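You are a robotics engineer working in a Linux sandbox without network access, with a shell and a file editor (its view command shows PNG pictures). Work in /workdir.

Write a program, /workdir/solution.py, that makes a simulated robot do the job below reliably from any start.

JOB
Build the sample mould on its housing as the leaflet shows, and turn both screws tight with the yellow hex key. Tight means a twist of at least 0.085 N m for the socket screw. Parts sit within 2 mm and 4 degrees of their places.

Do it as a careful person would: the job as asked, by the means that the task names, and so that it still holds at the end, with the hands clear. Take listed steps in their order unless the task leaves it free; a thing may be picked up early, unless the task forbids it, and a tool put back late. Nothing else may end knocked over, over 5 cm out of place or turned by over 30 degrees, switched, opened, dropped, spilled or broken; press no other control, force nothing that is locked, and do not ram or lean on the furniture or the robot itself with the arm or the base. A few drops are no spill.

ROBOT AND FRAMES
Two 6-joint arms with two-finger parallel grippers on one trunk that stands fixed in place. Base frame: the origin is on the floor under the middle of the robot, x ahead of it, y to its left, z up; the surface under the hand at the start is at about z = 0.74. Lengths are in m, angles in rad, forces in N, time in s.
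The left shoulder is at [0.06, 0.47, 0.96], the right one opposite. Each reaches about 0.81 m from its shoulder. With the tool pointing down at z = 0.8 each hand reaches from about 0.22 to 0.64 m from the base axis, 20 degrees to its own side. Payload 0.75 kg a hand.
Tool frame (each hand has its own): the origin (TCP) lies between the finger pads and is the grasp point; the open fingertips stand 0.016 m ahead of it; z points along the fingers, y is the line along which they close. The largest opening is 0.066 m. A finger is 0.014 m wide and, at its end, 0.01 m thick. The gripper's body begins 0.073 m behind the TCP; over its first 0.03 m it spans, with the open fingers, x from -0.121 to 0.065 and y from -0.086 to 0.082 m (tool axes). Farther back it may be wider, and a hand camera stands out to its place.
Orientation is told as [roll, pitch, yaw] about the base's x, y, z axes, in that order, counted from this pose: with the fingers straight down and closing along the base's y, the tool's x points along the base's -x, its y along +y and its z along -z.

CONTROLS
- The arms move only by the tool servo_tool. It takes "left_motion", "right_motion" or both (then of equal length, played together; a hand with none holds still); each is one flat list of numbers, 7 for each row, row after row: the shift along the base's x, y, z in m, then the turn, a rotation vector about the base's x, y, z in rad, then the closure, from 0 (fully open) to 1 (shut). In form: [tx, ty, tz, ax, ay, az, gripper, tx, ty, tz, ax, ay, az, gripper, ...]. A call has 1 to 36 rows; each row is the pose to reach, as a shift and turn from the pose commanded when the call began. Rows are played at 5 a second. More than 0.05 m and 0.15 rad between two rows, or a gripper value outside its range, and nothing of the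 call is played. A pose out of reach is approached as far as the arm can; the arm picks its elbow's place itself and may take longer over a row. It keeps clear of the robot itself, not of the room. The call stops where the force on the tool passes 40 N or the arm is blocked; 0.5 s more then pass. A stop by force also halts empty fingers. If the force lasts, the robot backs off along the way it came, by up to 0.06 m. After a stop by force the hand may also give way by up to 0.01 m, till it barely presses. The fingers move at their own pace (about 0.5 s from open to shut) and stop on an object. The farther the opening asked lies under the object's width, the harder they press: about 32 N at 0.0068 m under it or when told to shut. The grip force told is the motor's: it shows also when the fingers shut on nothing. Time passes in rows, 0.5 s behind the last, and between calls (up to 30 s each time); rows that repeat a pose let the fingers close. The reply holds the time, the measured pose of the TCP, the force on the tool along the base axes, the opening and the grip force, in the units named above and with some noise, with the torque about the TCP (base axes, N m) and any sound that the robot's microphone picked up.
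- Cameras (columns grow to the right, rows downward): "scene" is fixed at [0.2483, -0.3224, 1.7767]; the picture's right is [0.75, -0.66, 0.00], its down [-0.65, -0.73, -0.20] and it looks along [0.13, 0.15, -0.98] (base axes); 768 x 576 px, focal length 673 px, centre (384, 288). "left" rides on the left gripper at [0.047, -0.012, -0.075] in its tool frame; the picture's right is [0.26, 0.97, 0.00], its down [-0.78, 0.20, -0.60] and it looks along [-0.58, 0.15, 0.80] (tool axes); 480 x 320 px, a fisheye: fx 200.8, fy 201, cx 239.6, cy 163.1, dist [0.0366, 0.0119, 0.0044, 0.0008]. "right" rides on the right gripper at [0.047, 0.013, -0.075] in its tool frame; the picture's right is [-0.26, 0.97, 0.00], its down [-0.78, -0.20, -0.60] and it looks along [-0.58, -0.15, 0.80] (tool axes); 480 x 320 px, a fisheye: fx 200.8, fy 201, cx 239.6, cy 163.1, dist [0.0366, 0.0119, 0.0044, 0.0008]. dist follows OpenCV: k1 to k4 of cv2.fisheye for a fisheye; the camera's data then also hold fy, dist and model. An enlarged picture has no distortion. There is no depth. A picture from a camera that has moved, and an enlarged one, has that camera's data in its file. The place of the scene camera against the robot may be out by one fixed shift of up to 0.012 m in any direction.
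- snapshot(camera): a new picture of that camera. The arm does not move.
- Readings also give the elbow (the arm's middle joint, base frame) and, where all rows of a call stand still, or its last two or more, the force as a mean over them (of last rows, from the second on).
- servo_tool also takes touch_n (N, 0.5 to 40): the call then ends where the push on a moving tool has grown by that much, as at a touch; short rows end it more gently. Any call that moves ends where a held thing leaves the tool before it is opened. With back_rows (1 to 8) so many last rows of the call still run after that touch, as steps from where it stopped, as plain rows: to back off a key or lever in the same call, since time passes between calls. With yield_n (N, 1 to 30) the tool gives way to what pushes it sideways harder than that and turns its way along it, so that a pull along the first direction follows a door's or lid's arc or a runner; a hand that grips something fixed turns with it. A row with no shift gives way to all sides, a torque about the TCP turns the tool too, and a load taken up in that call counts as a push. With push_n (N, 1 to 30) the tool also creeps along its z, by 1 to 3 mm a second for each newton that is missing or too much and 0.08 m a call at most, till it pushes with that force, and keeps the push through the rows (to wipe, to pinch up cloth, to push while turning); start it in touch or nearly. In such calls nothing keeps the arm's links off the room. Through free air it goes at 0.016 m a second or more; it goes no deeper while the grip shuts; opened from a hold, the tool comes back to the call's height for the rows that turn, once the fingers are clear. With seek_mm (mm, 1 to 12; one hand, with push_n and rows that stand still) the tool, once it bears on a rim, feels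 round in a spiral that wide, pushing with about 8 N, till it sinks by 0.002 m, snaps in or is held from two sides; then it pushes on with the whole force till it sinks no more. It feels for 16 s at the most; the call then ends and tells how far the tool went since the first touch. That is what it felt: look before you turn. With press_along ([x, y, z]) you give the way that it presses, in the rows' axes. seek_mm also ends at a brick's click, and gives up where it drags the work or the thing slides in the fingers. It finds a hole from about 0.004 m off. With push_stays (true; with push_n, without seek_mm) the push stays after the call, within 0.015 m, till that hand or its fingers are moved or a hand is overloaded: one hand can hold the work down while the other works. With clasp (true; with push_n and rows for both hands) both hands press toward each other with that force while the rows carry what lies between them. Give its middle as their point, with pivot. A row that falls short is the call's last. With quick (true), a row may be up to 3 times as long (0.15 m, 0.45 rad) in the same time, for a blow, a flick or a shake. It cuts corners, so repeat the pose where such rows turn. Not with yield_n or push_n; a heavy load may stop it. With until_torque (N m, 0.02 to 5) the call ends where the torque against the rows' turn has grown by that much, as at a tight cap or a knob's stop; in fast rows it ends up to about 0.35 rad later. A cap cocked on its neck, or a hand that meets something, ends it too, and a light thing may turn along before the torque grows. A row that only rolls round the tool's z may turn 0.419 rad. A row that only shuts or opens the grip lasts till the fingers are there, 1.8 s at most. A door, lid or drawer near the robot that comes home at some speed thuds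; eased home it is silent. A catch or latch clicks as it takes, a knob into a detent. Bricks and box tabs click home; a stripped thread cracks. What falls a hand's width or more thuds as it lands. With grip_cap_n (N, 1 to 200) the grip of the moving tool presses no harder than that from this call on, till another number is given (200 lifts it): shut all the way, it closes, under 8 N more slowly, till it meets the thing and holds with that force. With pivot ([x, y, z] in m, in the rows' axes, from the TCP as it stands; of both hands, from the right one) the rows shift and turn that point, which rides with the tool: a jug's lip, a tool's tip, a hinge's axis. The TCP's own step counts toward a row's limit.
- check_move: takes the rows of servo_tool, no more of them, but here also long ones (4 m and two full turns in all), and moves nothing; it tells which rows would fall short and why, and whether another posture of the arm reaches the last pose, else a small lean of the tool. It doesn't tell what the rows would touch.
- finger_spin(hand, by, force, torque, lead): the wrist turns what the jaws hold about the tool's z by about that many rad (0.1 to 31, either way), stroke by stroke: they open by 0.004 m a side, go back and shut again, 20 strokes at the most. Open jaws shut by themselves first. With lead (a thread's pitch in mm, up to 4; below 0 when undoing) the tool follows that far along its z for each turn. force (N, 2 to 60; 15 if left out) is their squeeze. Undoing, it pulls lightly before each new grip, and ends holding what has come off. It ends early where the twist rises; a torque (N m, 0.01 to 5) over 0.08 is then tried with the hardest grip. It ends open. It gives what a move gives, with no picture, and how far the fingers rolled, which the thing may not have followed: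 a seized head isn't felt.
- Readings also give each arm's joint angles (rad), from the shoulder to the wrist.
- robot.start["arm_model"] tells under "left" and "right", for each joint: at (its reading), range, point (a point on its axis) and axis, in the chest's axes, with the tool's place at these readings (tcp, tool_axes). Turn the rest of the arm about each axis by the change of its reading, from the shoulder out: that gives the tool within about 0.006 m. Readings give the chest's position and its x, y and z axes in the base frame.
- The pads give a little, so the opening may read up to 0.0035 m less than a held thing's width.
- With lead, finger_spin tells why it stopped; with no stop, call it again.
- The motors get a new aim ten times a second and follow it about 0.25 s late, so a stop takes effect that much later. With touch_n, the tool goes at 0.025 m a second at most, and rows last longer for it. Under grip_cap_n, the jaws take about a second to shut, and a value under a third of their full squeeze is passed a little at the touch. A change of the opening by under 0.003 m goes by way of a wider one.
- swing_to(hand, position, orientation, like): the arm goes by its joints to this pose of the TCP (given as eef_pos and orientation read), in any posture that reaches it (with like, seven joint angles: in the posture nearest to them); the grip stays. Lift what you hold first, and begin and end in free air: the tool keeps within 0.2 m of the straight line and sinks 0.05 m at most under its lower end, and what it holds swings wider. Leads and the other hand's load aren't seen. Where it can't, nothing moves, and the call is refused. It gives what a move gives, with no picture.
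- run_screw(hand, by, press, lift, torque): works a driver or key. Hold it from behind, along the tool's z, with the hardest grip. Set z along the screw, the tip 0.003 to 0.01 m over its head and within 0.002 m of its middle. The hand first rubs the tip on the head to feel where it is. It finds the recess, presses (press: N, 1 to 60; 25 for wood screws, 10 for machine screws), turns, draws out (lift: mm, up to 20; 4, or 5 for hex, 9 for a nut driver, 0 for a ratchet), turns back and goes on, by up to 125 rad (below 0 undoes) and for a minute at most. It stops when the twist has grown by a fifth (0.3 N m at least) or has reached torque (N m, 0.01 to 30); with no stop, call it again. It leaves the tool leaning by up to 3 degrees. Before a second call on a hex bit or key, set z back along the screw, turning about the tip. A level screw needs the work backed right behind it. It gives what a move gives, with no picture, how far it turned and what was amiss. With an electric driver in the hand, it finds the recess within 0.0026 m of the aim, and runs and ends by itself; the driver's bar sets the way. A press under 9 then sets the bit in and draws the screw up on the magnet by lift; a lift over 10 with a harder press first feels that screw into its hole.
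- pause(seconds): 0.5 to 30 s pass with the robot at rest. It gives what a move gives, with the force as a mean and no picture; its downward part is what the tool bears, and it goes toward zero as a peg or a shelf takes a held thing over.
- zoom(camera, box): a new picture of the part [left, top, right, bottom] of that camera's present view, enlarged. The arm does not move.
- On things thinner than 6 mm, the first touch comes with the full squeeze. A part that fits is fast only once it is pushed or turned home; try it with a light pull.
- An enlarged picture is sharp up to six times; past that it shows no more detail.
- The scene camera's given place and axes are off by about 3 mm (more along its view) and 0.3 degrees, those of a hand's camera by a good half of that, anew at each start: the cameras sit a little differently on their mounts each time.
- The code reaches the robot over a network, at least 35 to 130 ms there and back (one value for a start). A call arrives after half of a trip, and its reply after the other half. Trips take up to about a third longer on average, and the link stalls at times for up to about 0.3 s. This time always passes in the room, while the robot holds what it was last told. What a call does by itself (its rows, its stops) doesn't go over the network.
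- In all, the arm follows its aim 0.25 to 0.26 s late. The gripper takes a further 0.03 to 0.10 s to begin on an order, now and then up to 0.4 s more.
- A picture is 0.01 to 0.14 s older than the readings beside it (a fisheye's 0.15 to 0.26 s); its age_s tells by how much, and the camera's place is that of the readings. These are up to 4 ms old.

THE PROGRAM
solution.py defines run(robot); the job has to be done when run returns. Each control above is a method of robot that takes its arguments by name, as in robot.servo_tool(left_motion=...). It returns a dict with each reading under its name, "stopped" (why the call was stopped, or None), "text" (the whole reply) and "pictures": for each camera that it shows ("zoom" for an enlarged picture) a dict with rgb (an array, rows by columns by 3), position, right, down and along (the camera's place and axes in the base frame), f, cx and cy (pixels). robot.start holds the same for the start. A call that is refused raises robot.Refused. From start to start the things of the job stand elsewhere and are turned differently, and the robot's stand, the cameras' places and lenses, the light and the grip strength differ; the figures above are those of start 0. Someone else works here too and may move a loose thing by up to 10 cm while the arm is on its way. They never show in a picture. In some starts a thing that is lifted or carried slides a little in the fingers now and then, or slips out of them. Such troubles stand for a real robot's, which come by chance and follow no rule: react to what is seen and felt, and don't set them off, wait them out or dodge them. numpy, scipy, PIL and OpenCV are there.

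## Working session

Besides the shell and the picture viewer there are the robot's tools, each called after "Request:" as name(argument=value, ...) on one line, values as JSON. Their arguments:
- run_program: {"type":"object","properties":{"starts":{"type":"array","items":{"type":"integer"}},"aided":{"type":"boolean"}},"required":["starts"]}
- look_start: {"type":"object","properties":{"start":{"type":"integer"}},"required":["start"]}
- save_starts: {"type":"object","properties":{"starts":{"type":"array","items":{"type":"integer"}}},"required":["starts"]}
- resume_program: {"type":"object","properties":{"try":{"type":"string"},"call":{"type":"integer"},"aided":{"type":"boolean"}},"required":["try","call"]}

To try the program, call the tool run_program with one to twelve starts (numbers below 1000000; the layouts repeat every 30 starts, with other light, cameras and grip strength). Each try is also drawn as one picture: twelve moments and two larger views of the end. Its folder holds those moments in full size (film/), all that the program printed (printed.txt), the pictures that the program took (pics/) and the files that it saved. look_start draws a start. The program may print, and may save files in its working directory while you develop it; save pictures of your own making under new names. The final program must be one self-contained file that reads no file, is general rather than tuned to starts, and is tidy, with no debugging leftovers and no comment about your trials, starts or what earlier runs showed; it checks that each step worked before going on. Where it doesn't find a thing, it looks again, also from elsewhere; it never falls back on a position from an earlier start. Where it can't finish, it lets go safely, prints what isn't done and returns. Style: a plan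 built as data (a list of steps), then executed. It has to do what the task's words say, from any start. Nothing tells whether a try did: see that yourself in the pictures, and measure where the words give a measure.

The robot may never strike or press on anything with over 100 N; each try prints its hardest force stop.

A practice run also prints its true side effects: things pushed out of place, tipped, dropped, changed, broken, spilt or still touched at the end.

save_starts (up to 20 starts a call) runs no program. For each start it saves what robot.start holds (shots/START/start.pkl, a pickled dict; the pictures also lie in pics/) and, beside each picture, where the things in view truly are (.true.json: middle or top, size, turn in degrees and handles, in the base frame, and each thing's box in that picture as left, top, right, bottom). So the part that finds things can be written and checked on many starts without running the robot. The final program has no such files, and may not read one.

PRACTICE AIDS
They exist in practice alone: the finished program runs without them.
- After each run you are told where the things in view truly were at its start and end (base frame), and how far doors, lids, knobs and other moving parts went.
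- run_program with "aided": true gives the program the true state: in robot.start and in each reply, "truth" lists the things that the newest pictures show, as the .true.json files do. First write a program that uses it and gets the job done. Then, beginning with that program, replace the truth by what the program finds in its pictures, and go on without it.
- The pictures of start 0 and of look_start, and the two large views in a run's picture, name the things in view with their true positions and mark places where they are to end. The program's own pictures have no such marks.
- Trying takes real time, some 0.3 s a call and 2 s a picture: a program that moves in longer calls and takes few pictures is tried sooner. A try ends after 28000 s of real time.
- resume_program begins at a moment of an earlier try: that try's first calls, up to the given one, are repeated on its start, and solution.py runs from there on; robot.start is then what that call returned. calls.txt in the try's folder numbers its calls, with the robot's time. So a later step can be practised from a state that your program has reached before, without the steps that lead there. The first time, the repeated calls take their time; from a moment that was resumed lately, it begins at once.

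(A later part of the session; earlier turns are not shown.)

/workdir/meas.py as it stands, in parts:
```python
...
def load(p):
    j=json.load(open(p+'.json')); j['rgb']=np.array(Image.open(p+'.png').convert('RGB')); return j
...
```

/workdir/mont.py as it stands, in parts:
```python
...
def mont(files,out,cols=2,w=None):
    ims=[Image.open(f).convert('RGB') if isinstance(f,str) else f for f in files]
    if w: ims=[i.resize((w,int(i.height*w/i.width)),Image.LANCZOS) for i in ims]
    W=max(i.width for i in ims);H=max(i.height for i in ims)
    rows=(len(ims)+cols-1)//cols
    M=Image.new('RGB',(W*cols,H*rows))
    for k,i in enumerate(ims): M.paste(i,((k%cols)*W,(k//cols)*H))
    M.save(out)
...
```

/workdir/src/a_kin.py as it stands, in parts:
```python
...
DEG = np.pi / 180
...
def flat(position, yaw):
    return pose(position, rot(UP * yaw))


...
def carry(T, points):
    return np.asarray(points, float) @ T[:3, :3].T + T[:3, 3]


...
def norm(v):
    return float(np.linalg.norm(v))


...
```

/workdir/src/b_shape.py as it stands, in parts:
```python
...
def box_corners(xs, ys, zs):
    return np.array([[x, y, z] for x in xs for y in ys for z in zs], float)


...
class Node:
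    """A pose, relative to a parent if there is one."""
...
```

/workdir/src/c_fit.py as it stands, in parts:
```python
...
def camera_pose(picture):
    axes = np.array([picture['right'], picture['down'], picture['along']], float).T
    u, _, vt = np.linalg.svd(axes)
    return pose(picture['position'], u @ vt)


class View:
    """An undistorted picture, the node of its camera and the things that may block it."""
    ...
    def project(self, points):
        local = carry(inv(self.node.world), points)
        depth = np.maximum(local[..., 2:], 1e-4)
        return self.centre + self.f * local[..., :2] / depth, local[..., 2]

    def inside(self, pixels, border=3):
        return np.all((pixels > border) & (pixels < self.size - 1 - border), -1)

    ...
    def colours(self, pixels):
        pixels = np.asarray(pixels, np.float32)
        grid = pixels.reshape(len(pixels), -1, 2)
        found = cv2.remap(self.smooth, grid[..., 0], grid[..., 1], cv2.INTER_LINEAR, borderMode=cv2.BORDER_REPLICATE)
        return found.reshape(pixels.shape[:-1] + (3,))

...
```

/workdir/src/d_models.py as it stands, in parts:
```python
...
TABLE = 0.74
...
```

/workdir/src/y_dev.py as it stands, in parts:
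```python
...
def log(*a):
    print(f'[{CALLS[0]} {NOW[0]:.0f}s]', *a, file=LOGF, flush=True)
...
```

```bash
cd /workdir && cat src/y_dev.py e11.py e17.py e18.py mk.sh lg.py
```

```text
import pickle, time, os, sys, traceback
LOGF = open('log.txt', 'w')
CALLS = [0]
NOW = [0.0]
def mmdeg(g): return np.round(np.r_[g[:3] / MM, g[3:] / DEG], 2)
np.set_printoptions(precision=4, suppress=True, linewidth=200)
def log(*a):
    print(f'[{CALLS[0]} {NOW[0]:.0f}s]', *a, file=LOGF, flush=True)
class Spy:
    def __init__(s, robot):
        s.r = robot; s.start = robot.start; s.Refused = robot.Refused; s.truth = robot.start.get('truth')
    def __getattr__(s, n):
        f = getattr(s.r, n)
        def g(**k):
            r = f(**k); CALLS[0] += 1; NOW[0] = r.get('time') or NOW[0]; s.last = r
            if r.get('truth'): s.truth = r['truth']
            if r.get('stopped'): log('STOPPED', n, r['stopped'])
            for line in r.get('text', '').split('\n'):
                if any(w in line for w in ('sound', 'heard', 'short', 'reach')): log('NOTE', line[:200])
            return r
        return g
def overlay(view, things, blockers=()):
    im = np.ascontiguousarray(view.rgb.astype(np.uint8))
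    for t in things:
        tr = Trace(view, t, list(dict.fromkeys(list(things) + list(blockers))), [], 5)
        for p in tr.pixels: cv2.circle(im, tuple(np.round(p * 16).astype(int).tolist()), 10, (255, 0, 255), -1, cv2.LINE_AA, 4)
    return im
os.makedirs('ov', exist_ok=True)
_zoom = Cell.zoom
def zoom(s, camera, *a):
    v = _zoom(s, camera, *a); v.tag = f'{CALLS[0]:04d}_{camera[0]}'; v.shown = []
    return v
Cell.zoom = zoom
_run = Fit.run
def frun(s, *a, **k):
    t0 = time.process_time(); _run(s, *a, **k)
    if all(hasattr(v, 'tag') for v in s.views) and not QUIET[0]:
        off = s.offset().reshape(-1, 6)
        log('fit', [v.tag for v in s.views], f'Q={s.quality():.2f} cpu={time.process_time() - t0:.1f}',
            ' '.join(f"{getattr(t, 'kind', '?')[:7]}:{s.quality([t]):.2f}/{s.seen.get(t, 0)}" for t in s.things if s.seen.get(t, 0)),
            '|', ' '.join(f"{getattr(n, 'kind', getattr(n, 'side', 'cam'))[:7]}{np.round(mmdeg(o), 1).tolist()}" for n, o in zip(s.free, off) if np.abs(mmdeg(o)).max() > 0.5))
        for v in s.views:
            v.shown = list(dict.fromkeys(v.shown + s.things))
            cv2.imwrite(f'ov/{v.tag}.jpg', overlay(v, v.shown, s.blockers)[..., ::-1], [1, 88])
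    return s
QUIET = [False]
Fit.run = frun
NAMES = {'ejector plate': 'ejector plate', 'retainer plate': 'retainer plate', 'core plate': 'core plate', 'core insert': 'insert',
         'cavity plate': 'cavity plate', 'sprue bush': 'bush', 'ejector pin': 'pin', 'return spring': 'spring', 'socket screw': 'screw'}
def from_truth(cell, tr=None):
    tr = tr or cell.robot.start['truth']
    pin = max((t['centre'] for t in tr if t['name'] == 'ejector pin'), key=lambda c: c[1]); o = np.array([pin[0], pin[1], TABLE])
    for kind, d in (('housing', (.17, -.205)), ('pin rack', (0, -.055)), ('screw rack', (-.015, -.475)), ('key stand', (.09, -.585))):
        cell.add(kind, flat(o + [*d, 0], -90 * DEG), spread_of((1, 1, .05), (.02, .02, .3)) if kind != 'screw rack' else spread_of((8, 8, .05), (.02, .02, .3))).fixed = True
    cell.add('key', flat([0, 0, .004], 0), spread_of((1, 1, .1), (1, 1, 2))).parent = cell.all_of('key stand')[0]
    cell.add('leaflet', flat(o + [.46, -.205, 0], -90 * DEG), spread_of(1, 1)).fixed = True
    for t in tr:
        if t['name'] in NAMES:
            cell.add(NAMES[t['name']], flat([*t['centre'][:2], t['foot_top_z'][0]], t['yaw'] * DEG), spread_of((1, 1, .05), (.1, .1, 1)))
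    cell.housing = cell.all_of('housing')[0]
class _Pk(pickle.Pickler):
    def persistent_id(s, o):
        if isinstance(o, Spy): return ('robot', 0)
        if isinstance(o, type) and globals().get(o.__name__) is o: return ('cls', o.__name__)
        if isinstance(o, Shape):
            for k, v in SHAPES.items():
                if v is o: return ('shape', k)
            return ('none', 0)
def checkpoint(cell, name, extra=None):
    with open(f'ck_{name}.pkl', 'wb') as f: _Pk(f).dump((cell, CALLS[0], extra))
    log('CHECKPOINT', name, CALLS[0])
def restore(path, robot):
    class U(pickle.Unpickler):
        def persistent_load(s, p):
            return {'robot': lambda: robot, 'cls': lambda: globals()[p[1]], 'shape': lambda: SHAPES[p[1]], 'none': lambda: None}[p[0]]()
    cell, CALLS[0], extra = U(open(path, 'rb')).load()
    for arm in cell.arms: arm.shape = hand_shape(round(arm.width / MM), arm.sign)
    return cell, extra
def describe(chain):
    if not chain: return 'none'
    def one(s): return f"{np.round(s.T[:2, 3], 2).tolist()} dir{np.round(s.tool[:3, 2], 2).tolist()} op{s.opening / MM:.0f}"
    return ' ; '.join(f"{h.arm.side}{' SLIDE' + str(np.round(h.take.station.slide[:2], 2)) if h.take.station.slide.any() else ''} G{np.round((inv(h.take.T) @ h.take.tool)[:3, 3] / MM).tolist()} {one(h.take)} -> {one(h.give)}" for h in chain)
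_chain_to = Handler.chain_to
def chain_to(s, thing, goals):
    t0 = time.process_time(); c = _chain_to(s, thing, goals); log('chain', thing.kind, f'cpu={time.process_time() - t0:.1f}', describe(c)); return c
Handler.chain_to = chain_to
_grip = Arm.grip
def grip(s, *a):
    T = s.T; w = _grip(s, *a); log('grip', s.side, round(a[0] / MM, 1), '->', round(w / MM, 1), mmdeg(gap(T, s.T))); return w
Arm.grip = grip

def refind(cell, kind):
    for arm in cell.arms: cell.park(arm)
    cell.robot.snapshot(camera='scene')
    for t in cell.robot.truth:
        if NAMES.get(t['name']) == kind and all(norm(x.middle[:2] - t['centre'][:2]) > .004 for x in cell.all_of(kind)):
            x = max((x for x in cell.all_of(kind) if x.parent is None), key=lambda x: min(norm(x.middle[:2] - u['centre'][:2]) for u in cell.robot.truth if NAMES.get(u['name']) == kind))
            x.T = flat([*t['centre'][:2], t['foot_top_z'][0]], t['yaw'] * DEG); cell.belief.enter(x, ON_TABLE); log('refound', kind, t['centre'])
REC = []
_call = Arm.call
def call(s, control, **k):
    q0, t0 = s.q, NOW[0]; r = _call(s, control, **k)
    REC.append(dict(n=CALLS[0], side=s.side, control=control, q0=q0, q=s.q, dt=NOW[0] - t0, wrench=s.wrench, held=getattr(s.held, 'kind', None), stopped=r['stopped'], cmd=s.command))
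    return r
Arm.call = call
_check = Arm.check
def check(s, r):
    REC[-1]['cmd'] = s.command; _check(s, r)
Arm.check = check
def dump(): pickle.dump(REC, open('rec.pkl', 'wb'))

def tr(cell,name='socket screw'):
    return [(t['centre'],t['yaw'],t['foot_top_z']) for t in cell.robot.truth or [] if t['name']==name]
def state(s,*a):
    L=inv(s.cell.housing.world)@s.key.world
    log(*a,'tip',np.round(s.tip,2),'yaw',round(s.angle/DEG,1),'lean',np.round(L[:2,2]/DEG,1),'lag',np.round((s.arm.q-s.arm.command)*1e3,1),'w',s.arm.wrench,'width',s.arm.width,'left',round(s.turns_left*360))
    if a[0]=='measured' and s.cell.robot.truth: log('   truth',tr(s.cell))
Driving.state=state
def run(robot):
    cell=Builder(Spy(robot)); from_truth(cell); L,R=cell.arms
    try:
        cell.park(R); cell.calibrate(L); cell.park(L); cell.calibrate(R)
        for arm in cell.arms: log(arm.side,arm.errors[:6]/DEG,arm.errors[6:9]/MM,mmdeg(arm.errors[9:]))
        checkpoint(cell,'0')
        for k,seat in enumerate(SEATS):
            log('#####',seat.kind)
            try: cell.mount(seat)
            except Trouble as e:
                if 'not where' not in str(e) or L.held or R.held: raise
                log('TROUBLE',e); refind(cell,seat.kind); cell.mount(seat)
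            checkpoint(cell,str(k+1))
    except Trouble as e:
        log('TROUBLE',e); print('TROUBLE',e)
def run(robot):
    cell=Fitter(Spy(robot))
    try:
        L,R=cell.arms
        from_truth(cell)
        cell.park(R); cell.park(L); cell.robot.snapshot(camera='scene'); cell.things.clear(); from_truth(cell,cell.robot.truth)
        cell.calibrate(L); cell.park(L); cell.calibrate(R)
        checkpoint(cell,'0')
        for k,seat in enumerate(SEATS[6:]):
            log('#####',seat.kind)
            try: cell.mount(seat)
            except Trouble as e:
                if 'not where' not in str(e) or L.held or R.held: raise
                log('TROUBLE',e); refind(cell,seat.kind); cell.mount(seat)
            checkpoint(cell,str(k+1))
        cell.tighten(0); checkpoint(cell,'t'); cell.return_key()
        cell.park(R); cell.park(L)
    except Trouble as e:
        log('TROUBLE',e); print('TROUBLE',e)
    dump()
def run(robot):
    cell=Fitter(Spy(robot)); L,R=cell.arms
    cell.park(R); cell.park(L)
    r=cell.robot.snapshot(camera='scene'); whole=View(r['pictures']['scene'],cell.scene)
    out=dict(whole=r['pictures']['scene'],truth=r['truth'],tiles=[],q=[L.q,R.q],start={k:v for k,v in robot.start.items()})
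    for u in range(0,768,192):
        for v in range(0,576,144):
            P=whole.on_plane([(u+a,v+b) for a in range(0,193,24) for b in range(0,145,24)],TABLE)
            if ((P[:,0]>.18)&(P[:,0]<.85)&(P[:,1]>-.75)&(P[:,1]<.55)).any():
                out['tiles'].append(((u,v),cell.robot.zoom(camera='scene',box=[u,v,u+192,v+144])['pictures']['zoom']))
    pickle.dump(out,open('scan.pkl','wb'))
#!/bin/bash
cd /workdir; cat src/[a-w]_*.py src/y_dev.py "$@" > solution.py; python3 -m py_compile solution.py && wc -l solution.py
import sys,re
# compact log view: lg.py run [from_call [to_call]] [-l] 
a=[x for x in sys.argv[1:] if not x.startswith('-')]; full='-l' in sys.argv; nofit='-n' in sys.argv
lo=int(a[1]) if len(a)>1 else 0; hi=int(a[2]) if len(a)>2 else 1e9
buf=[]
def flush():
    if buf: print('   lower',' '.join(buf)); buf.clear()
for l in open(f'/workdir/runs/{a[0]}/log.txt'):
    m=re.match(r'\[(\d+) ',l)
    if m and not lo<=int(m.group(1))<=hi: continue
    if ' lower ' in l and not full:
        v=[float(x) for x in re.findall(r'-?\d+\.?\d*',l.split('lower')[1])]
        buf.append(f'{v[0]:.1f}({(v[1]**2+v[2]**2)**.5:.1f})'); continue
    if ' fit ' in l:
        if nofit: continue
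        if not full:
            l=re.sub(r"\['(\d+)_.*?\]",r'',l); h,_,t=l.partition('|'); l=h[:75]+'|'+t
    flush(); print(re.sub(r' +',' ',l.rstrip())[:230])
flush()
```

```bash
cd /workdir && cat dev.py mont.py t4.py t7.py && cat > s1.py <<'E'
import pickle,sys,cv2,numpy as np
for s in (34,67,98,132,163,195,226,258,30,92,134):
    d=pickle.load(open(f'runs/027_start{s}/scan.pkl','rb'))
    cv2.imwrite(f'v/w{s}.png',np.asarray(d['whole']['rgb'])[...,2::-1])
    print(s,len(d['tiles']),{k:(np.round(v,3) if k!='rgb' else None) for k,v in d['whole'].items() if k in('position','along','f')})
print({k:v for k,v in d['tiles'][0][1].items() if k!='rgb'},d['tiles'][0][0])
print(d['truth'][0])
E
python3 s1.py; python3 mont.py v/a.png 3 1900 v/w34.png v/w67.png v/w98.png v/w132.png v/w163.png v/w195.png v/w226.png v/w258.png v/w92.png
```

```text
import pickle, sys, json, time, glob
from PIL import Image
from mont import mont
for _f in sorted(glob.glob('/workdir/src/[a-w]_*.py')): exec(compile(open(_f).read(),_f,'exec'))
np.set_printoptions(precision=4,suppress=True,linewidth=170)
def overlay(view,things,blockers=(),scale=2,crop=None):
    im=cv2.resize(view.rgb.astype(np.uint8),None,fx=scale,fy=scale,interpolation=cv2.INTER_CUBIC)
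    for t in things:
        tr=Trace(view,t,list(things)+list(blockers),[],3)
        for p in tr.pixels: cv2.circle(im,tuple(np.round(((p+0.5)*scale-0.5)*16).astype(int).tolist()),12,(255,0,255),-1,cv2.LINE_AA,4)
    return Image.fromarray(im)
def mmdeg(g): return np.round(np.r_[g[:3]/MM,g[3:]/DEG],2)
def plot(series,w=700,h=170,title=''):
    im=np.full((h,w,3),255,np.uint8); cols=[(0,0,220),(220,0,0),(0,150,0),(200,130,0),(150,0,150),(0,150,150)]
    lo=min(np.nanmin(s) for s in series); hi=max(np.nanmax(s) for s in series); hi=max(hi,lo+1e-6)
    st=10**np.floor(np.log10((hi-lo)/2)); st*=1 if (hi-lo)/st<8 else 2 if (hi-lo)/st<15 else 5
    Y=lambda v:(h-6-(v-lo)/(hi-lo)*(h-12))
    for g in np.arange(np.ceil(lo/st)*st,hi,st):
        cv2.line(im,(0,int(Y(g))),(w,int(Y(g))),(215,215,215)); cv2.putText(im,f'{g:g}'[:6],(0,int(Y(g))),0,.35,(0,0,0))
    for s,c in zip(series,cols):
        P=np.c_[30+np.arange(len(s))*(w-35)/max(1,len(s)-1),Y(np.asarray(s,float))]
        cv2.polylines(im,[(P*16).astype(np.int32)],False,c,1,cv2.LINE_AA,4)
    cv2.putText(im,title,(40,12),0,.45,(0,0,0)); return Image.fromarray(im)
import sys
from PIL import Image
def mont(files,out,cols=2,w=None):
    ims=[Image.open(f).convert('RGB') if isinstance(f,str) else f for f in files]
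    if w: ims=[i.resize((w,int(i.height*w/i.width)),Image.LANCZOS) for i in ims]
    W=max(i.width for i in ims);H=max(i.height for i in ims)
    rows=(len(ims)+cols-1)//cols
    M=Image.new('RGB',(W*cols,H*rows))
    for k,i in enumerate(ims): M.paste(i,((k%cols)*W,(k//cols)*H))
    M.save(out)
if __name__=='__main__':
    mont(sys.argv[4:],sys.argv[1],int(sys.argv[2]),int(sys.argv[3]) or None)
from dev import *
import os; os.chdir('/tmp'); exec(open('/workdir/src/y_dev.py').read()); os.chdir('/workdir')
log=print if "-v" in sys.argv else (lambda *a: None); sys.argv=[a for a in sys.argv if a!="-v"]
class Fake:
    def __init__(s,n):
        s.start=pickle.load(open(f'shots/{n}/start.pkl','rb')); s.Refused=Exception
        tr={}
        for f in glob.glob(f'shots/{n}/pics/*.true.json'):
            d=json.load(open(f)); d=d if isinstance(d,list) else d.get('things',d)
            for t in d: tr[(t['name'],tuple(t['centre']))]=t
        s.start['truth']=list(tr.values())
if __name__=='__main__':
  for n in map(int,sys.argv[1:]):
    print('=== start',n)
    cell=Fitter(Fake(n)); from_truth(cell)
    for seat in SEATS:
        th=[t for t in cell.all_of(seat.kind) if t.parent is None]
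        if not th: continue
        cell.chain_to(th[0],cell.seat_station(seat,th[0]))
        th[0].parent=cell.housing; th[0].T=pose(np.array([seat.x,0,seat.z])*MM)
from t4 import *
for n in map(int,sys.argv[1:]):
    cell=Fitter(Fake(n)); from_truth(cell); out=[]
    if n==16: cell.things=[t for t in cell.things if t.kind!='pin']
    for seat in SEATS:
        th=[t for t in cell.all_of(seat.kind) if t.parent is None]
        if not th: continue
        t0=time.process_time()
        if seat.kind not in ('pin','screw','spring'):
            c=cell.chain_to(th[0],cell.seat_station(seat,th[0])); pre=''
            if not c and 'plate' in seat.kind:
                h,end=cell.best_shove(th[0])
                if h:
                    pre=f'shove{np.round(h.take.station.slide[:2],2)}{h.arm.side[0]}t{np.arccos(-h.take.tool[2,2])/DEG:.0f} '; th[0].T=end; c=cell.chain_to(th[0],cell.seat_station(seat,th[0]))
            out.append(seat.kind[:4]+':'+pre+('NONE' if not c else ''.join(h.arm.side[0] for h in c)+('S' if c[0].take.station.slide.any() else ''))+f'({time.process_time()-t0:.0f})')
        th[0].parent=cell.housing; th[0].T=pose(np.array([seat.x,0,seat.z])*MM)
    print(n,' '.join(out),flush=True)
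34 14 {'position': array([ 0.25 , -0.177,  1.793]), 'along': array([ 0.122,  0.197, -0.973]), 'f': np.float64(706.4)}
67 13 {'position': array([ 0.095, -0.464,  1.796]), 'along': array([ 0.231,  0.236, -0.944]), 'f': np.float64(628.2)}
98 12 {'position': array([ 0.006, -0.854,  1.434]), 'along': array([ 0.38 ,  0.707, -0.596]), 'f': np.float64(699.8)}
132 14 {'position': array([0.224, 0.018, 1.822]), 'along': array([ 0.168, -0.013, -0.986]), 'f': np.float64(630.7)}
163 11 {'position': array([ 0.289, -0.777,  1.454]), 'along': array([ 0.152,  0.714, -0.683]), 'f': np.float64(562.8)}
195 14 {'position': array([ 0.12 , -0.179,  1.871]), 'along': array([ 0.274,  0.167, -0.947]), 'f': np.float64(676.5)}
226 14 {'position': array([ 0.008, -0.482,  2.131]), 'along': array([ 0.314,  0.264, -0.912]), 'f': np.float64(791.3)}
258 11 {'position': array([ 0.226, -0.76 ,  1.596]), 'along': array([ 0.118,  0.59 , -0.798]), 'f': np.float64(590.1)}
30 14 {'position': array([ 0.019, -0.414,  2.067]), 'along': array([ 0.289,  0.195, -0.937]), 'f': np.float64(791.3)}
92 12 {'position': array([ 0.135, -0.196,  1.785]), 'along': array([ 0.258,  0.317, -0.913]), 'f': np.float64(666.1)}
134 16 {'position': array([ 0.244, -0.075,  1.872]), 'along': array([ 0.211,  0.05 , -0.976]), 'f': np.float64(682.0)}
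{'position': array([ 0.2439, -0.0753,  1.8724]), 'right': array([ 0.2304, -0.9731,  0.    ]), 'down': array([-0.9499, -0.225 , -0.217 ]), 'along': array([ 0.2111,  0.05  , -0.9762]), 'f': 2728.0, 'cx': 1536.0, 'cy': 1152.0, 'age_s': 0.096} (0, 0)
{'name': 'ejector plate', 'centre': [0.412, 0.234, 0.745], 'size': [0.1, 0.05, 0.01], 'yaw': -87.0, 'tilt': 0, 'foot_top_z': [0.74, 0.75]}
```

```bash
cd /workdir && python3 mont.py v/a.png 3 640 v/w34.png v/w67.png v/w98.png v/w132.png v/w163.png v/w195.png v/w226.png v/w258.png v/w92.png
```

```text
(no output)
```

View /workdir/v/a.png

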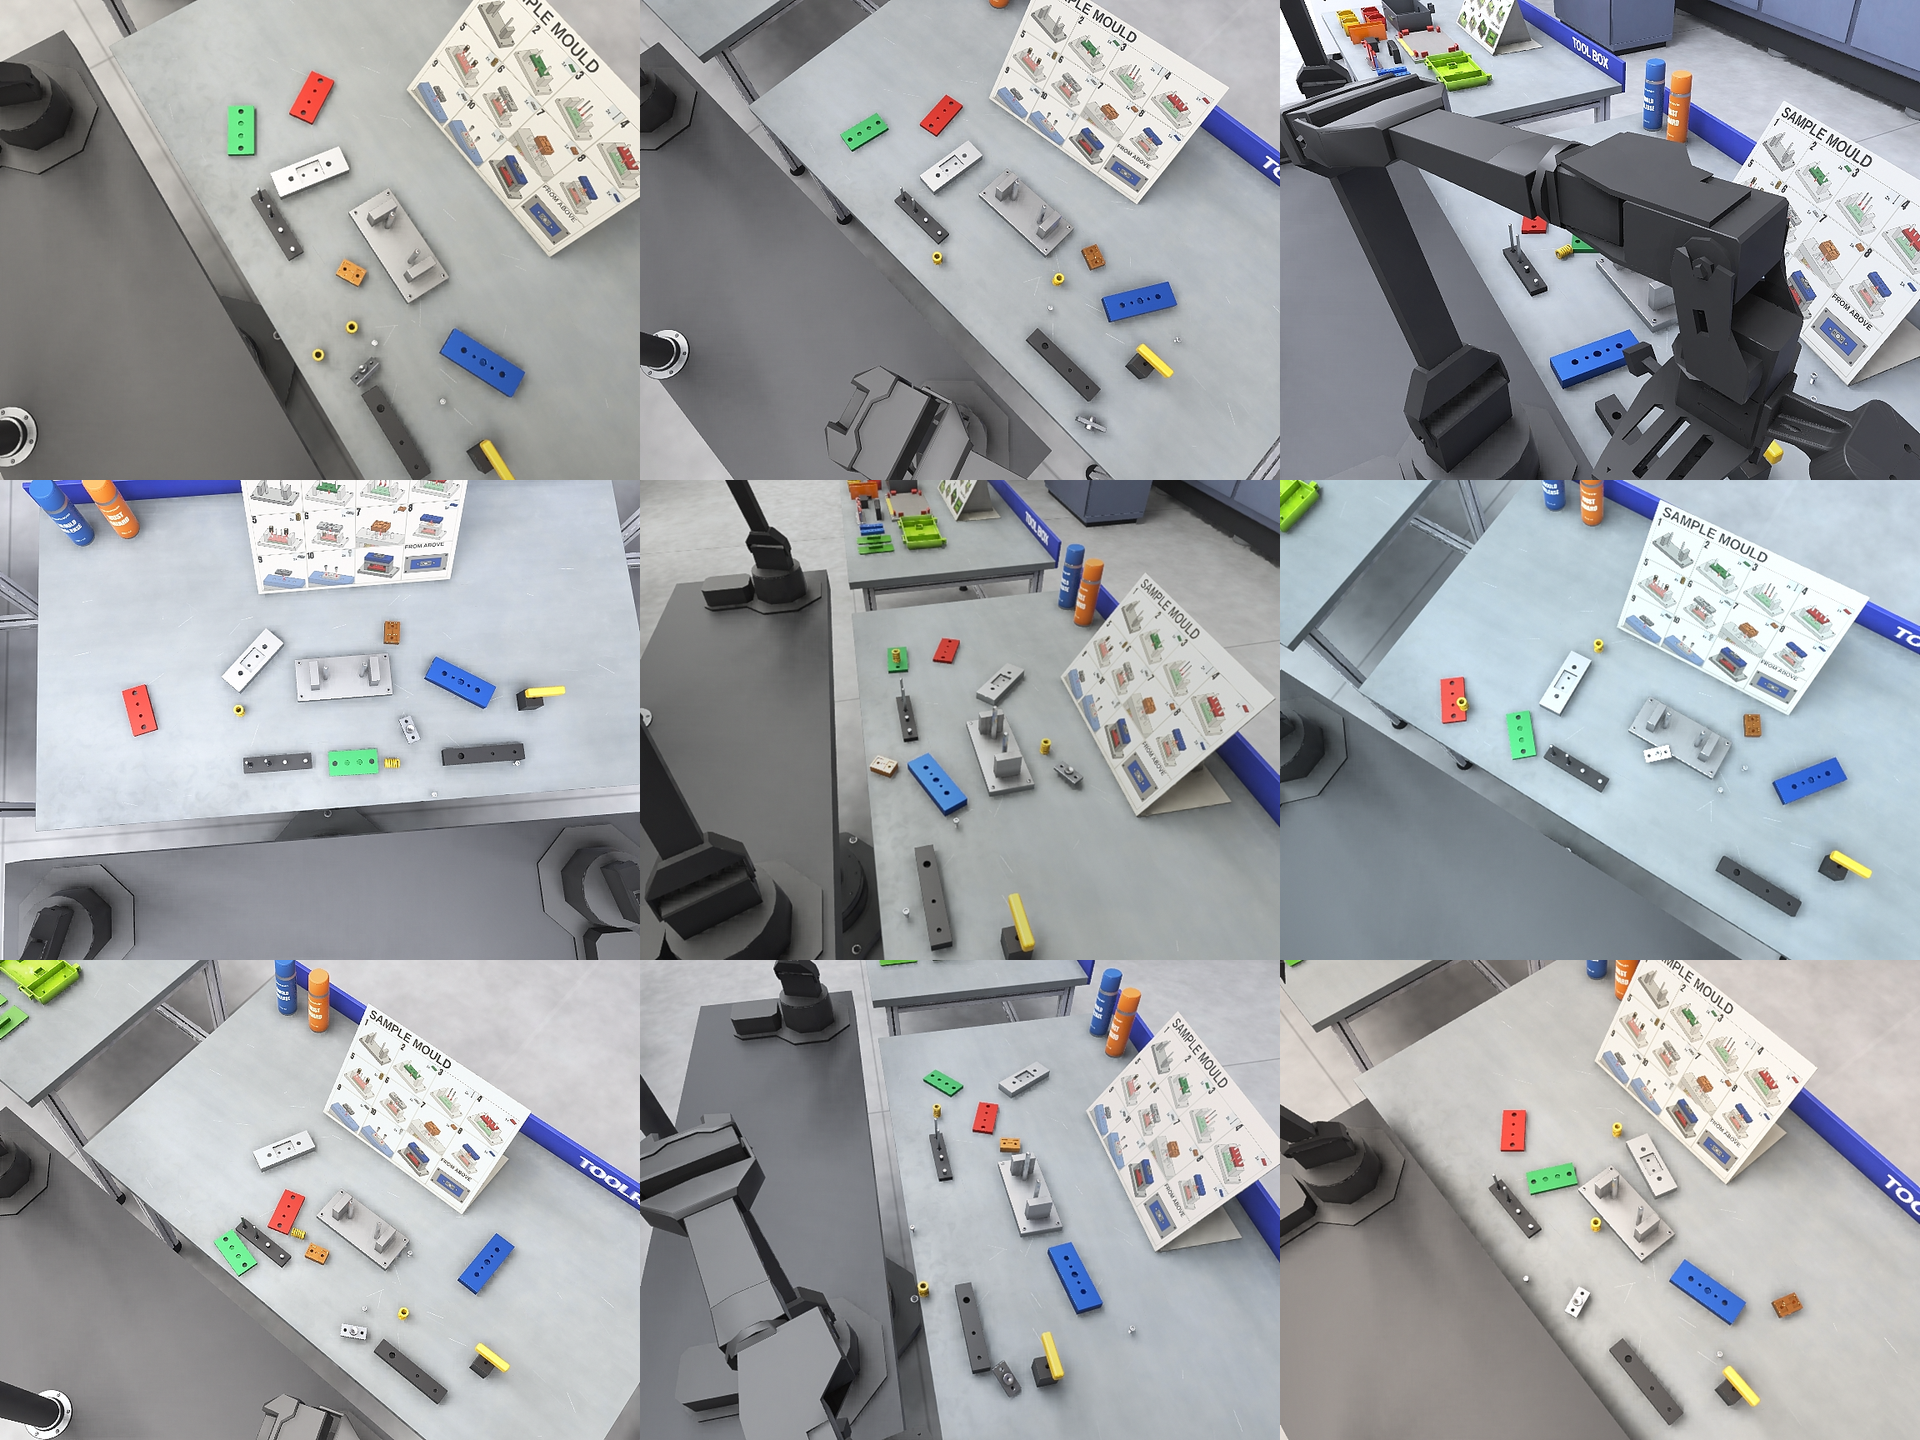

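```bash
cd /workdir && cat > s2.py <<'E'
from dev import *
S=(34,67,98,132,163,195,226,258,30,92,134)
def load(s):
    d=pickle.load(open(glob.glob(f'runs/*_start{s}/scan.pkl')[-1],'rb'))
    big=cv2.resize(np.asarray(d['whole']['rgb'])[...,:3],None,fx=4,fy=4,interpolation=cv2.INTER_CUBIC)
    for (u,v),p in d['tiles']: big[4*v:4*v+576,4*u:4*u+768]=np.asarray(p['rgb'])[...,:3]
    w=d['whole']; d['big']=dict(w,rgb=big,f=4*w['f'],cx=4*w['cx'],cy=4*w['cy'])
    return d
if __name__=='__main__':
    ims=[]
    for s in S:
        d=load(s); p=d['big']; v=View(dict(p,rgb=p['rgb'][:8,:8]),Node(camera_pose(p)))
        row=[]
        for n in ('socket screw','sprue bush','core insert','return spring'):
            T=[t for t in d['truth'] if t['name']==n]
            for k in range(2 if n in('socket screw','return spring') else 1):
                if k<len(T):
                    c=v.project(np.array([T[k]['centre']]))[0][0]
                    ims.append(Image.fromarray(cv2.getRectSubPix(p['rgb'],(150,150),tuple(c.tolist()))))
                else: ims.append(Image.new('RGB',(150,150)))
    mont(ims,'v/a.png',12)
    print(np.array(d['start']['arm_model']['right']['range']))
    print(sorted({t['name'] for t in d['truth']}))
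E
python3 s2.py
```

```text
[[-3.0543  3.0543]
 [-1.8151  1.2217]
 [ 0.      0.    ]
 [ 0.0349  3.1067]
 [-3.0543  3.0543]
 [-1.8326  2.1991]
 [-3.0543  3.0543]]
['cavity plate', 'core insert', 'core plate', 'ejector pin', 'ejector plate', 'retainer plate', 'return spring', 'socket screw', 'sprue bush']
```

View /workdir/v/a.png

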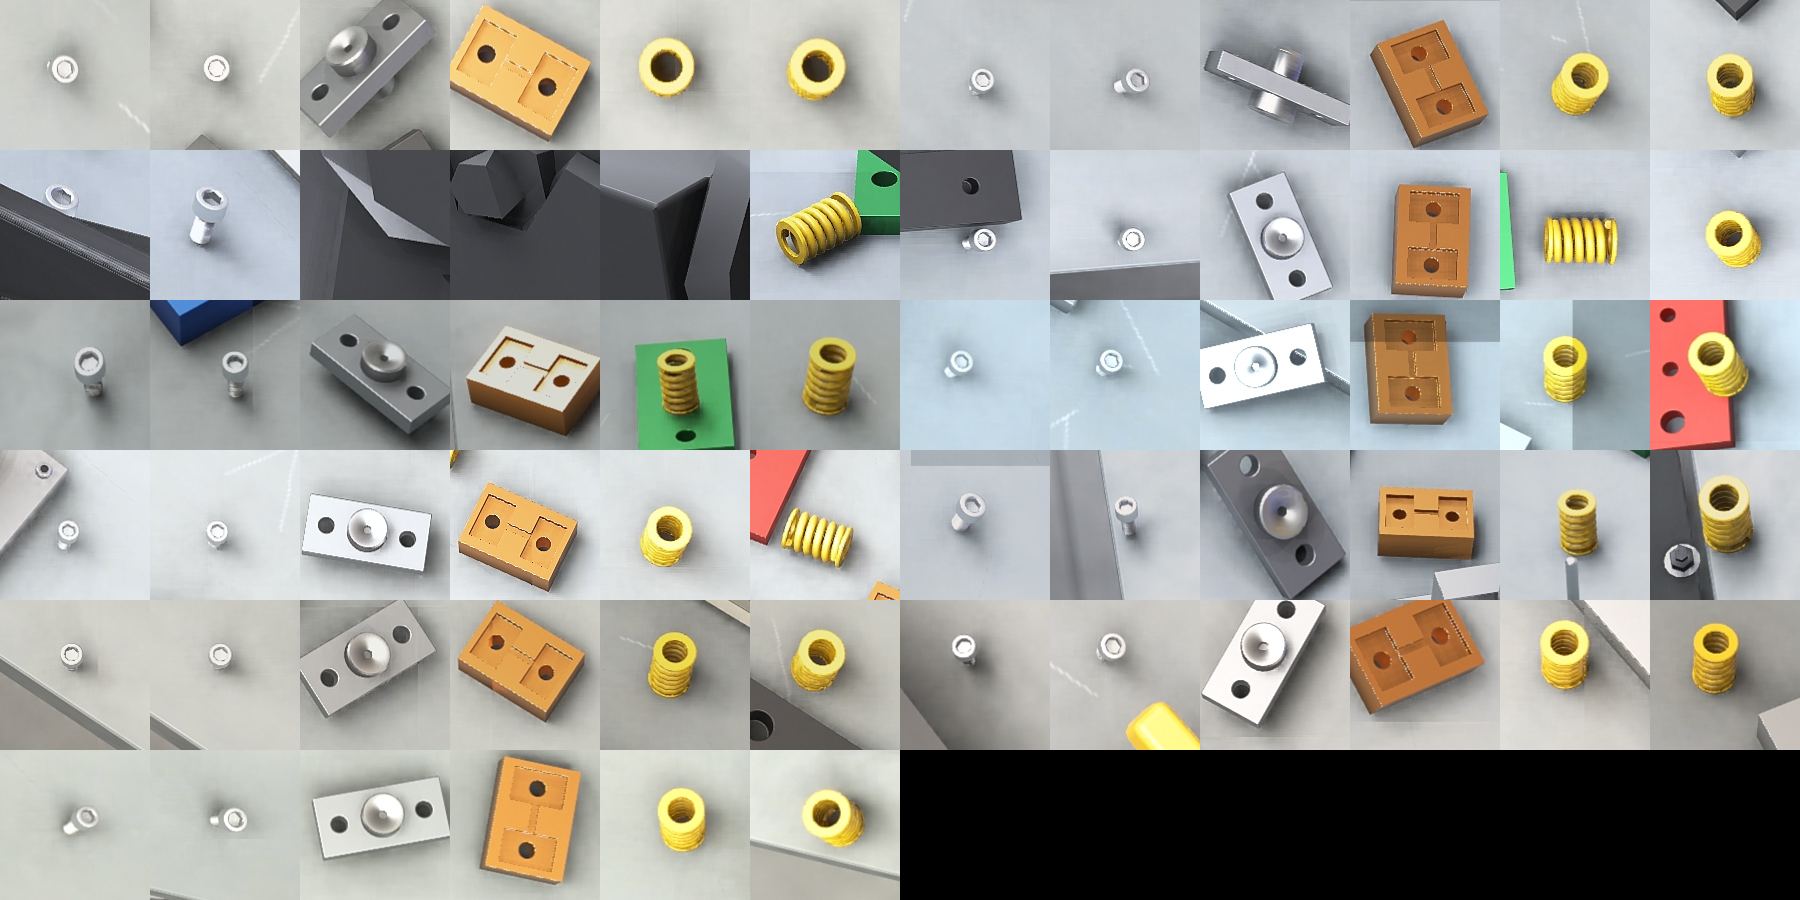

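```bash
cd /workdir && cat > s2.py <<'E'
from dev import *
S=(34,67,98,132,163,195,226,258,30,92,134)
def load(s):
    d=pickle.load(open(sorted(glob.glob(f'runs/*_start{s}/scan.pkl'))[-1],'rb'))
    big=cv2.resize(np.asarray(d['whole']['rgb'])[...,:3],None,fx=4,fy=4,interpolation=cv2.INTER_CUBIC)
    for (u,v),p in d['tiles']:
        part=big[4*v:4*v+576,4*u:4*u+768]; tile=np.asarray(p['rgb'])[...,:3]
        part[:]=np.clip(tile*np.median((part[::8,::8]+1.)/(tile[::8,::8]+1.)),0,255)
    w=d['whole']; d['big']=dict(w,rgb=big,f=4*w['f'],cx=4*w['cx'],cy=4*w['cy'])
    return d
if __name__=='__main__':
    st={}
    for s in S:
        d=load(s); p=d['big']; v=View(p,Node(camera_pose(p)))
        g=np.array([(x,y,TABLE) for x in np.arange(.33,.65,.02) for y in np.arange(-.4,.3,.02)]); px=v.project(g)[0]; tab=np.median(v.colours(px[v.inside(px)]),0)
        pin=max((t['centre'] for t in d['truth'] if t['name']=='ejector pin'),key=lambda c:c[1]); o=np.array([pin[0],pin[1],TABLE])
        T=d['truth']+[dict(name=k,centre=o+dd,size=sz,yaw=-90) for k,dd,sz in (('housing',(.17,-.205,.012),(.2,.09,.01)),('rack',(0,-.055,.008),(.14,.03,.01)),('stand',(.09,-.585,.02),(.03,.03,.03)),('key',(.09,-.585,.1),(.06,.01,.01)))]
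        for t in T:
            pts=carry(flat(t['centre'],t['yaw']*DEG),box_corners((-1,0,1),(-1,1),(-.5,1))*np.array(t['size'])*.3); px=v.project(pts)[0]
            if not v.inside(px).all(): continue
            r=np.log((v.colours(px)+10)/(tab+10)); a=np.c_[r[:,0]-(r[:,1]+r[:,2])/2,(r[:,1]-r[:,2])*.866]; m=np.median(a,0)
            st.setdefault(t['name'],[]).append(f'{np.arctan2(m[1],m[0])/DEG:.0f}/{norm(m):.2f}/{np.median(r.mean(1)):.1f}')
        print(s,tab,[t['foot_top_z'][0] for t in d['truth'] if t['name']=='ejector pin'],[(t['tilt'],t['foot_top_z']) for t in d['truth'] if t['name']=='sprue bush'])
    for k,x in st.items(): print(k,' '.join(x[:11]))
E
python3 s2.py; grep -h -A22 't-handle' shots/*/pics/000_scene.true.json | tr -d ' \n' | grep -o 't-handle[^}]*' | cut -c1-130 | head -20
```

```text
34 [175.6337 176.1684 172.8177] [0.744, 0.744] [(54, [0.733, 0.77])]
67 [184.8339 189.3051 191.8919] [0.744, 0.744] [(90, [0.74, 0.766])]
98 [57.879  58.9642 62.3998] [0.744, 0.744] [(0, [0.74, 0.766])]
132 [205.0598 212.5956 221.2006] [0.744, 0.744] [(0, [0.74, 0.766])]
163 [166.2781 171.6424 171.5056] [0.744, 0.744] [(0, [0.74, 0.766])]
195 [188.3468 208.7066 218.6992] [0.744, 0.744] [(24, [0.73, 0.778])]
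226 [207.8554 211.6422 213.4937] [0.744, 0.744] [(0, [0.74, 0.766])]
258 [185.8035 190.054  194.4511] [0.744, 0.744] [(26, [0.73, 0.777])]
30 [185.9086 185.271  177.4822] [0.744, 0.744] [(0, [0.74, 0.766])]
92 [202.8991 201.7438 197.6456] [0.744, 0.744] [(0, [0.74, 0.766])]
134 [206.2396 209.2529 200.9446] [0.744, 0.744] [(0, [0.74, 0.766])]
ejector plate 142/0.50/-0.1 140/0.62/-0.3 55/0.00/0.0 141/0.63/-0.3 134/0.58/-0.3 141/0.62/-0.3 142/0.44/-0.2 141/0.60/-0.3 137/0.67/-0.4 137/0.61/-0.4 140/0.56/-0.2
retainer plate 6/0.89/-0.4 6/1.21/-0.7 18/0.02/-0.1 6/0.94/-0.4 6/1.14/-0.6 6/0.89/-0.4 6/0.81/-0.5 5/1.14/-0.5 6/1.25/-0.7 6/1.00/-0.5 6/1.03/-0.5
core plate -38/0.01/0.3 22/0.04/0.1 -94/0.00/0.0 26/0.05/0.1 13/0.02/0.1 27/0.09/0.1 -104/0.01/0.1 14/0.02/0.1 -115/0.01/0.2 15/0.03/0.1 -95/0.02/0.2
core insert 43/0.66/-0.2 35/0.90/-0.6 -74/0.00/-0.1 35/0.91/-0.6 37/0.15/0.2 35/0.91/-0.6 43/0.72/-0.3 39/0.82/-0.3 40/0.77/-0.4 26/0.36/-0.5 40/0.88/-0.3
cavity plate -149/0.99/-0.6 -147/1.03/-0.6 -151/0.90/0.2 -148/1.01/-0.6 -153/0.76/-0.2 -147/1.02/-0.6 -148/1.00/-0.6 -151/0.94/-0.5 -149/1.02/-0.6 -149/1.01/-0.5 -148/1.02/-0.6
sprue bush -150/0.01/-0.7 -118/0.02/-0.4 -104/0.01/-0.1 -50/0.01/0.0 -52/0.01/-0.3 19/0.11/0.1 -35/0.00/0.0 -87/0.03/-0.6 -117/0.02/-0.5 15/0.01/-0.7 -87/0.01/0.0
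ejector pin -6/0.00/-0.5 -4/0.01/-0.6 -90/0.01/-0.2 -89/0.01/-0.7 -164/0.04/0.9 -156/0.04/0.5 -9/0.02/-0.6 -16/0.02/-0.6 -108/0.01/-0.2 -175/0.00/-0.5 -67/0.01/-1.0
return spring 51/0.43/-0.5 52/0.38/-0.5 54/0.62/-0.2 53/0.47/-0.1 17/0.02/-0.6 52/0.95/0.7 52/0.83/-0.3 57/0.52/-0.1 52/0.72/-0.3 51/0.97/-0.3 49/0.73/-0.5
socket screw 19/0.00/-0.2 50/0.01/-0.2 8/0.01/-0.1 -22/0.00/-0.1 -105/0.01/0.5 -161/0.04/1.0 -28/0.03/-0.8 19/0.00/-0.2 -50/0.00/-0.0 43/0.01/-0.2 -146/0.02/-0.1
housing 21/0.02/0.0 2/0.02/-0.1 -96/0.00/0.3 15/0.03/-0.1 4/0.02/0.1 13/0.03/-0.1 17/0.03/-0.1 5/0.01/0.1 5/0.03/-0.1 16/0.03/0.0 18/0.03/-0.0
rack 18/0.03/-0.5 -20/0.02/-0.6 -118/0.02/0.4 -11/0.02/-0.6 15/0.04/-0.5 -5/0.03/-0.7 10/0.04/-0.6 -93/0.01/-0.5 -3/0.03/-0.7 12/0.04/-0.6 19/0.04/-0.6
stand 50/0.27/-0.5 14/0.06/-0.9 11/0.06/-0.9 19/0.05/-0.7 8/0.06/-0.9 53/0.41/-0.6 24/0.03/-0.7 12/0.07/-1.0 12/0.07/-0.7 12/0.07/-1.0
key 56/0.57/-0.1 55/0.63/-0.0 47/0.01/-0.1 56/0.33/-0.1 53/0.89/-0.2 53/0.74/-0.0 53/0.21/-0.1 52/0.46/-0.0 58/0.37/-0.0 59/0.55/0.0 59/0.50/0.0
t-handle hex key 52/0.35/-0.4 13/0.06/-0.4 49/0.45/-0.3 56/0.42/-0.2 53/0.52/-0.4
t-handlehexkey","centre":[0.47,-0.53,0.796],"size":[0.072,0.016,0.104],"yaw":-90.0,"tilt":0,"foot_top_z":[0.744,0.848],"box":[583,
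t-handlehexkey","centre":[0.42,-0.48,0.796],"size":[0.072,0.016,0.104],"yaw":-90.0,"tilt":0,"foot_top_z":[0.744,0.848],"box":[658,
t-handlehexkey","centre":[0.37,-0.58,0.796],"size":[0.072,0.016,0.104],"yaw":-90.0,"tilt":0,"foot_top_z":[0.744,0.848],"box":[645,
t-handlehexkey","centre":[0.47,-0.48,0.796],"size":[0.072,0.016,0.104],"yaw":-90.0,"tilt":0,"foot_top_z":[0.744,0.848],"box":[576,
t-handlehexkey","centre":[0.42,-0.43,0.796],"size":[0.072,0.016,0.104],"yaw":-90.0,"tilt":0,"foot_top_z":[0.744,0.848],"box":[610,
t-handlehexkey","centre":[0.42,-0.53,0.796],"size":[0.072,0.016,0.104],"yaw":-90.0,"tilt":0,"foot_top_z":[0.744,0.848],"box":[503,
t-handlehexkey","centre":[0.42,-0.58,0.796],"size":[0.072,0.016,0.104],"yaw":-90.0,"tilt":0,"foot_top_z":[0.744,0.848],"box":[670,
t-handlehexkey","centre":[0.47,-0.58,0.796],"size":[0.072,0.016,0.104],"yaw":-90.0,"tilt":0,"foot_top_z":[0.744,0.848],"box":[629,
t-handlehexkey","centre":[0.42,-0.58,0.796],"size":[0.072,0.016,0.104],"yaw":-90.0,"tilt":0,"foot_top_z":[0.744,0.848],"box":[634,
t-handlehexkey","centre":[0.37,-0.28,0.796],"size":[0.072,0.016,0.104],"yaw":-90.0,"tilt":0,"foot_top_z":[0.744,0.848],"box":[528,
t-handlehexkey","centre":[0.42,-0.58,0.796],"size":[0.072,0.016,0.104],"yaw":-90.0,"tilt":0,"foot_top_z":[0.744,0.848],"box":[559,
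t-handlehexkey","centre":[0.42,-0.43,0.796],"size":[0.072,0.016,0.104],"yaw":-90.0,"tilt":0,"foot_top_z":[0.744,0.848],"box":[541,
t-handlehexkey","centre":[0.42,-0.48,0.796],"size":[0.072,0.016,0.104],"yaw":-90.0,"tilt":0,"foot_top_z":[0.744,0.848],"box":[639,
t-handlehexkey","centre":[0.47,-0.48,0.796],"size":[0.072,0.016,0.104],"yaw":-90.0,"tilt":0,"foot_top_z":[0.744,0.848],"box":[566,
t-handlehexkey","centre":[0.42,-0.63,0.796],"size":[0.072,0.016,0.104],"yaw":-90.0,"tilt":0,"foot_top_z":[0.744,0.848],"box":[555,
t-handlehexkey","centre":[0.37,-0.58,0.796],"size":[0.072,0.016,0.104],"yaw":-90.0,"tilt":0,"foot_top_z":[0.744,0.848],"box":[615,
t-handlehexkey","centre":[0.37,-0.58,0.796],"size":[0.072,0.016,0.104],"yaw":-90.0,"tilt":0,"foot_top_z":[0.744,0.848],"box":[696,
```

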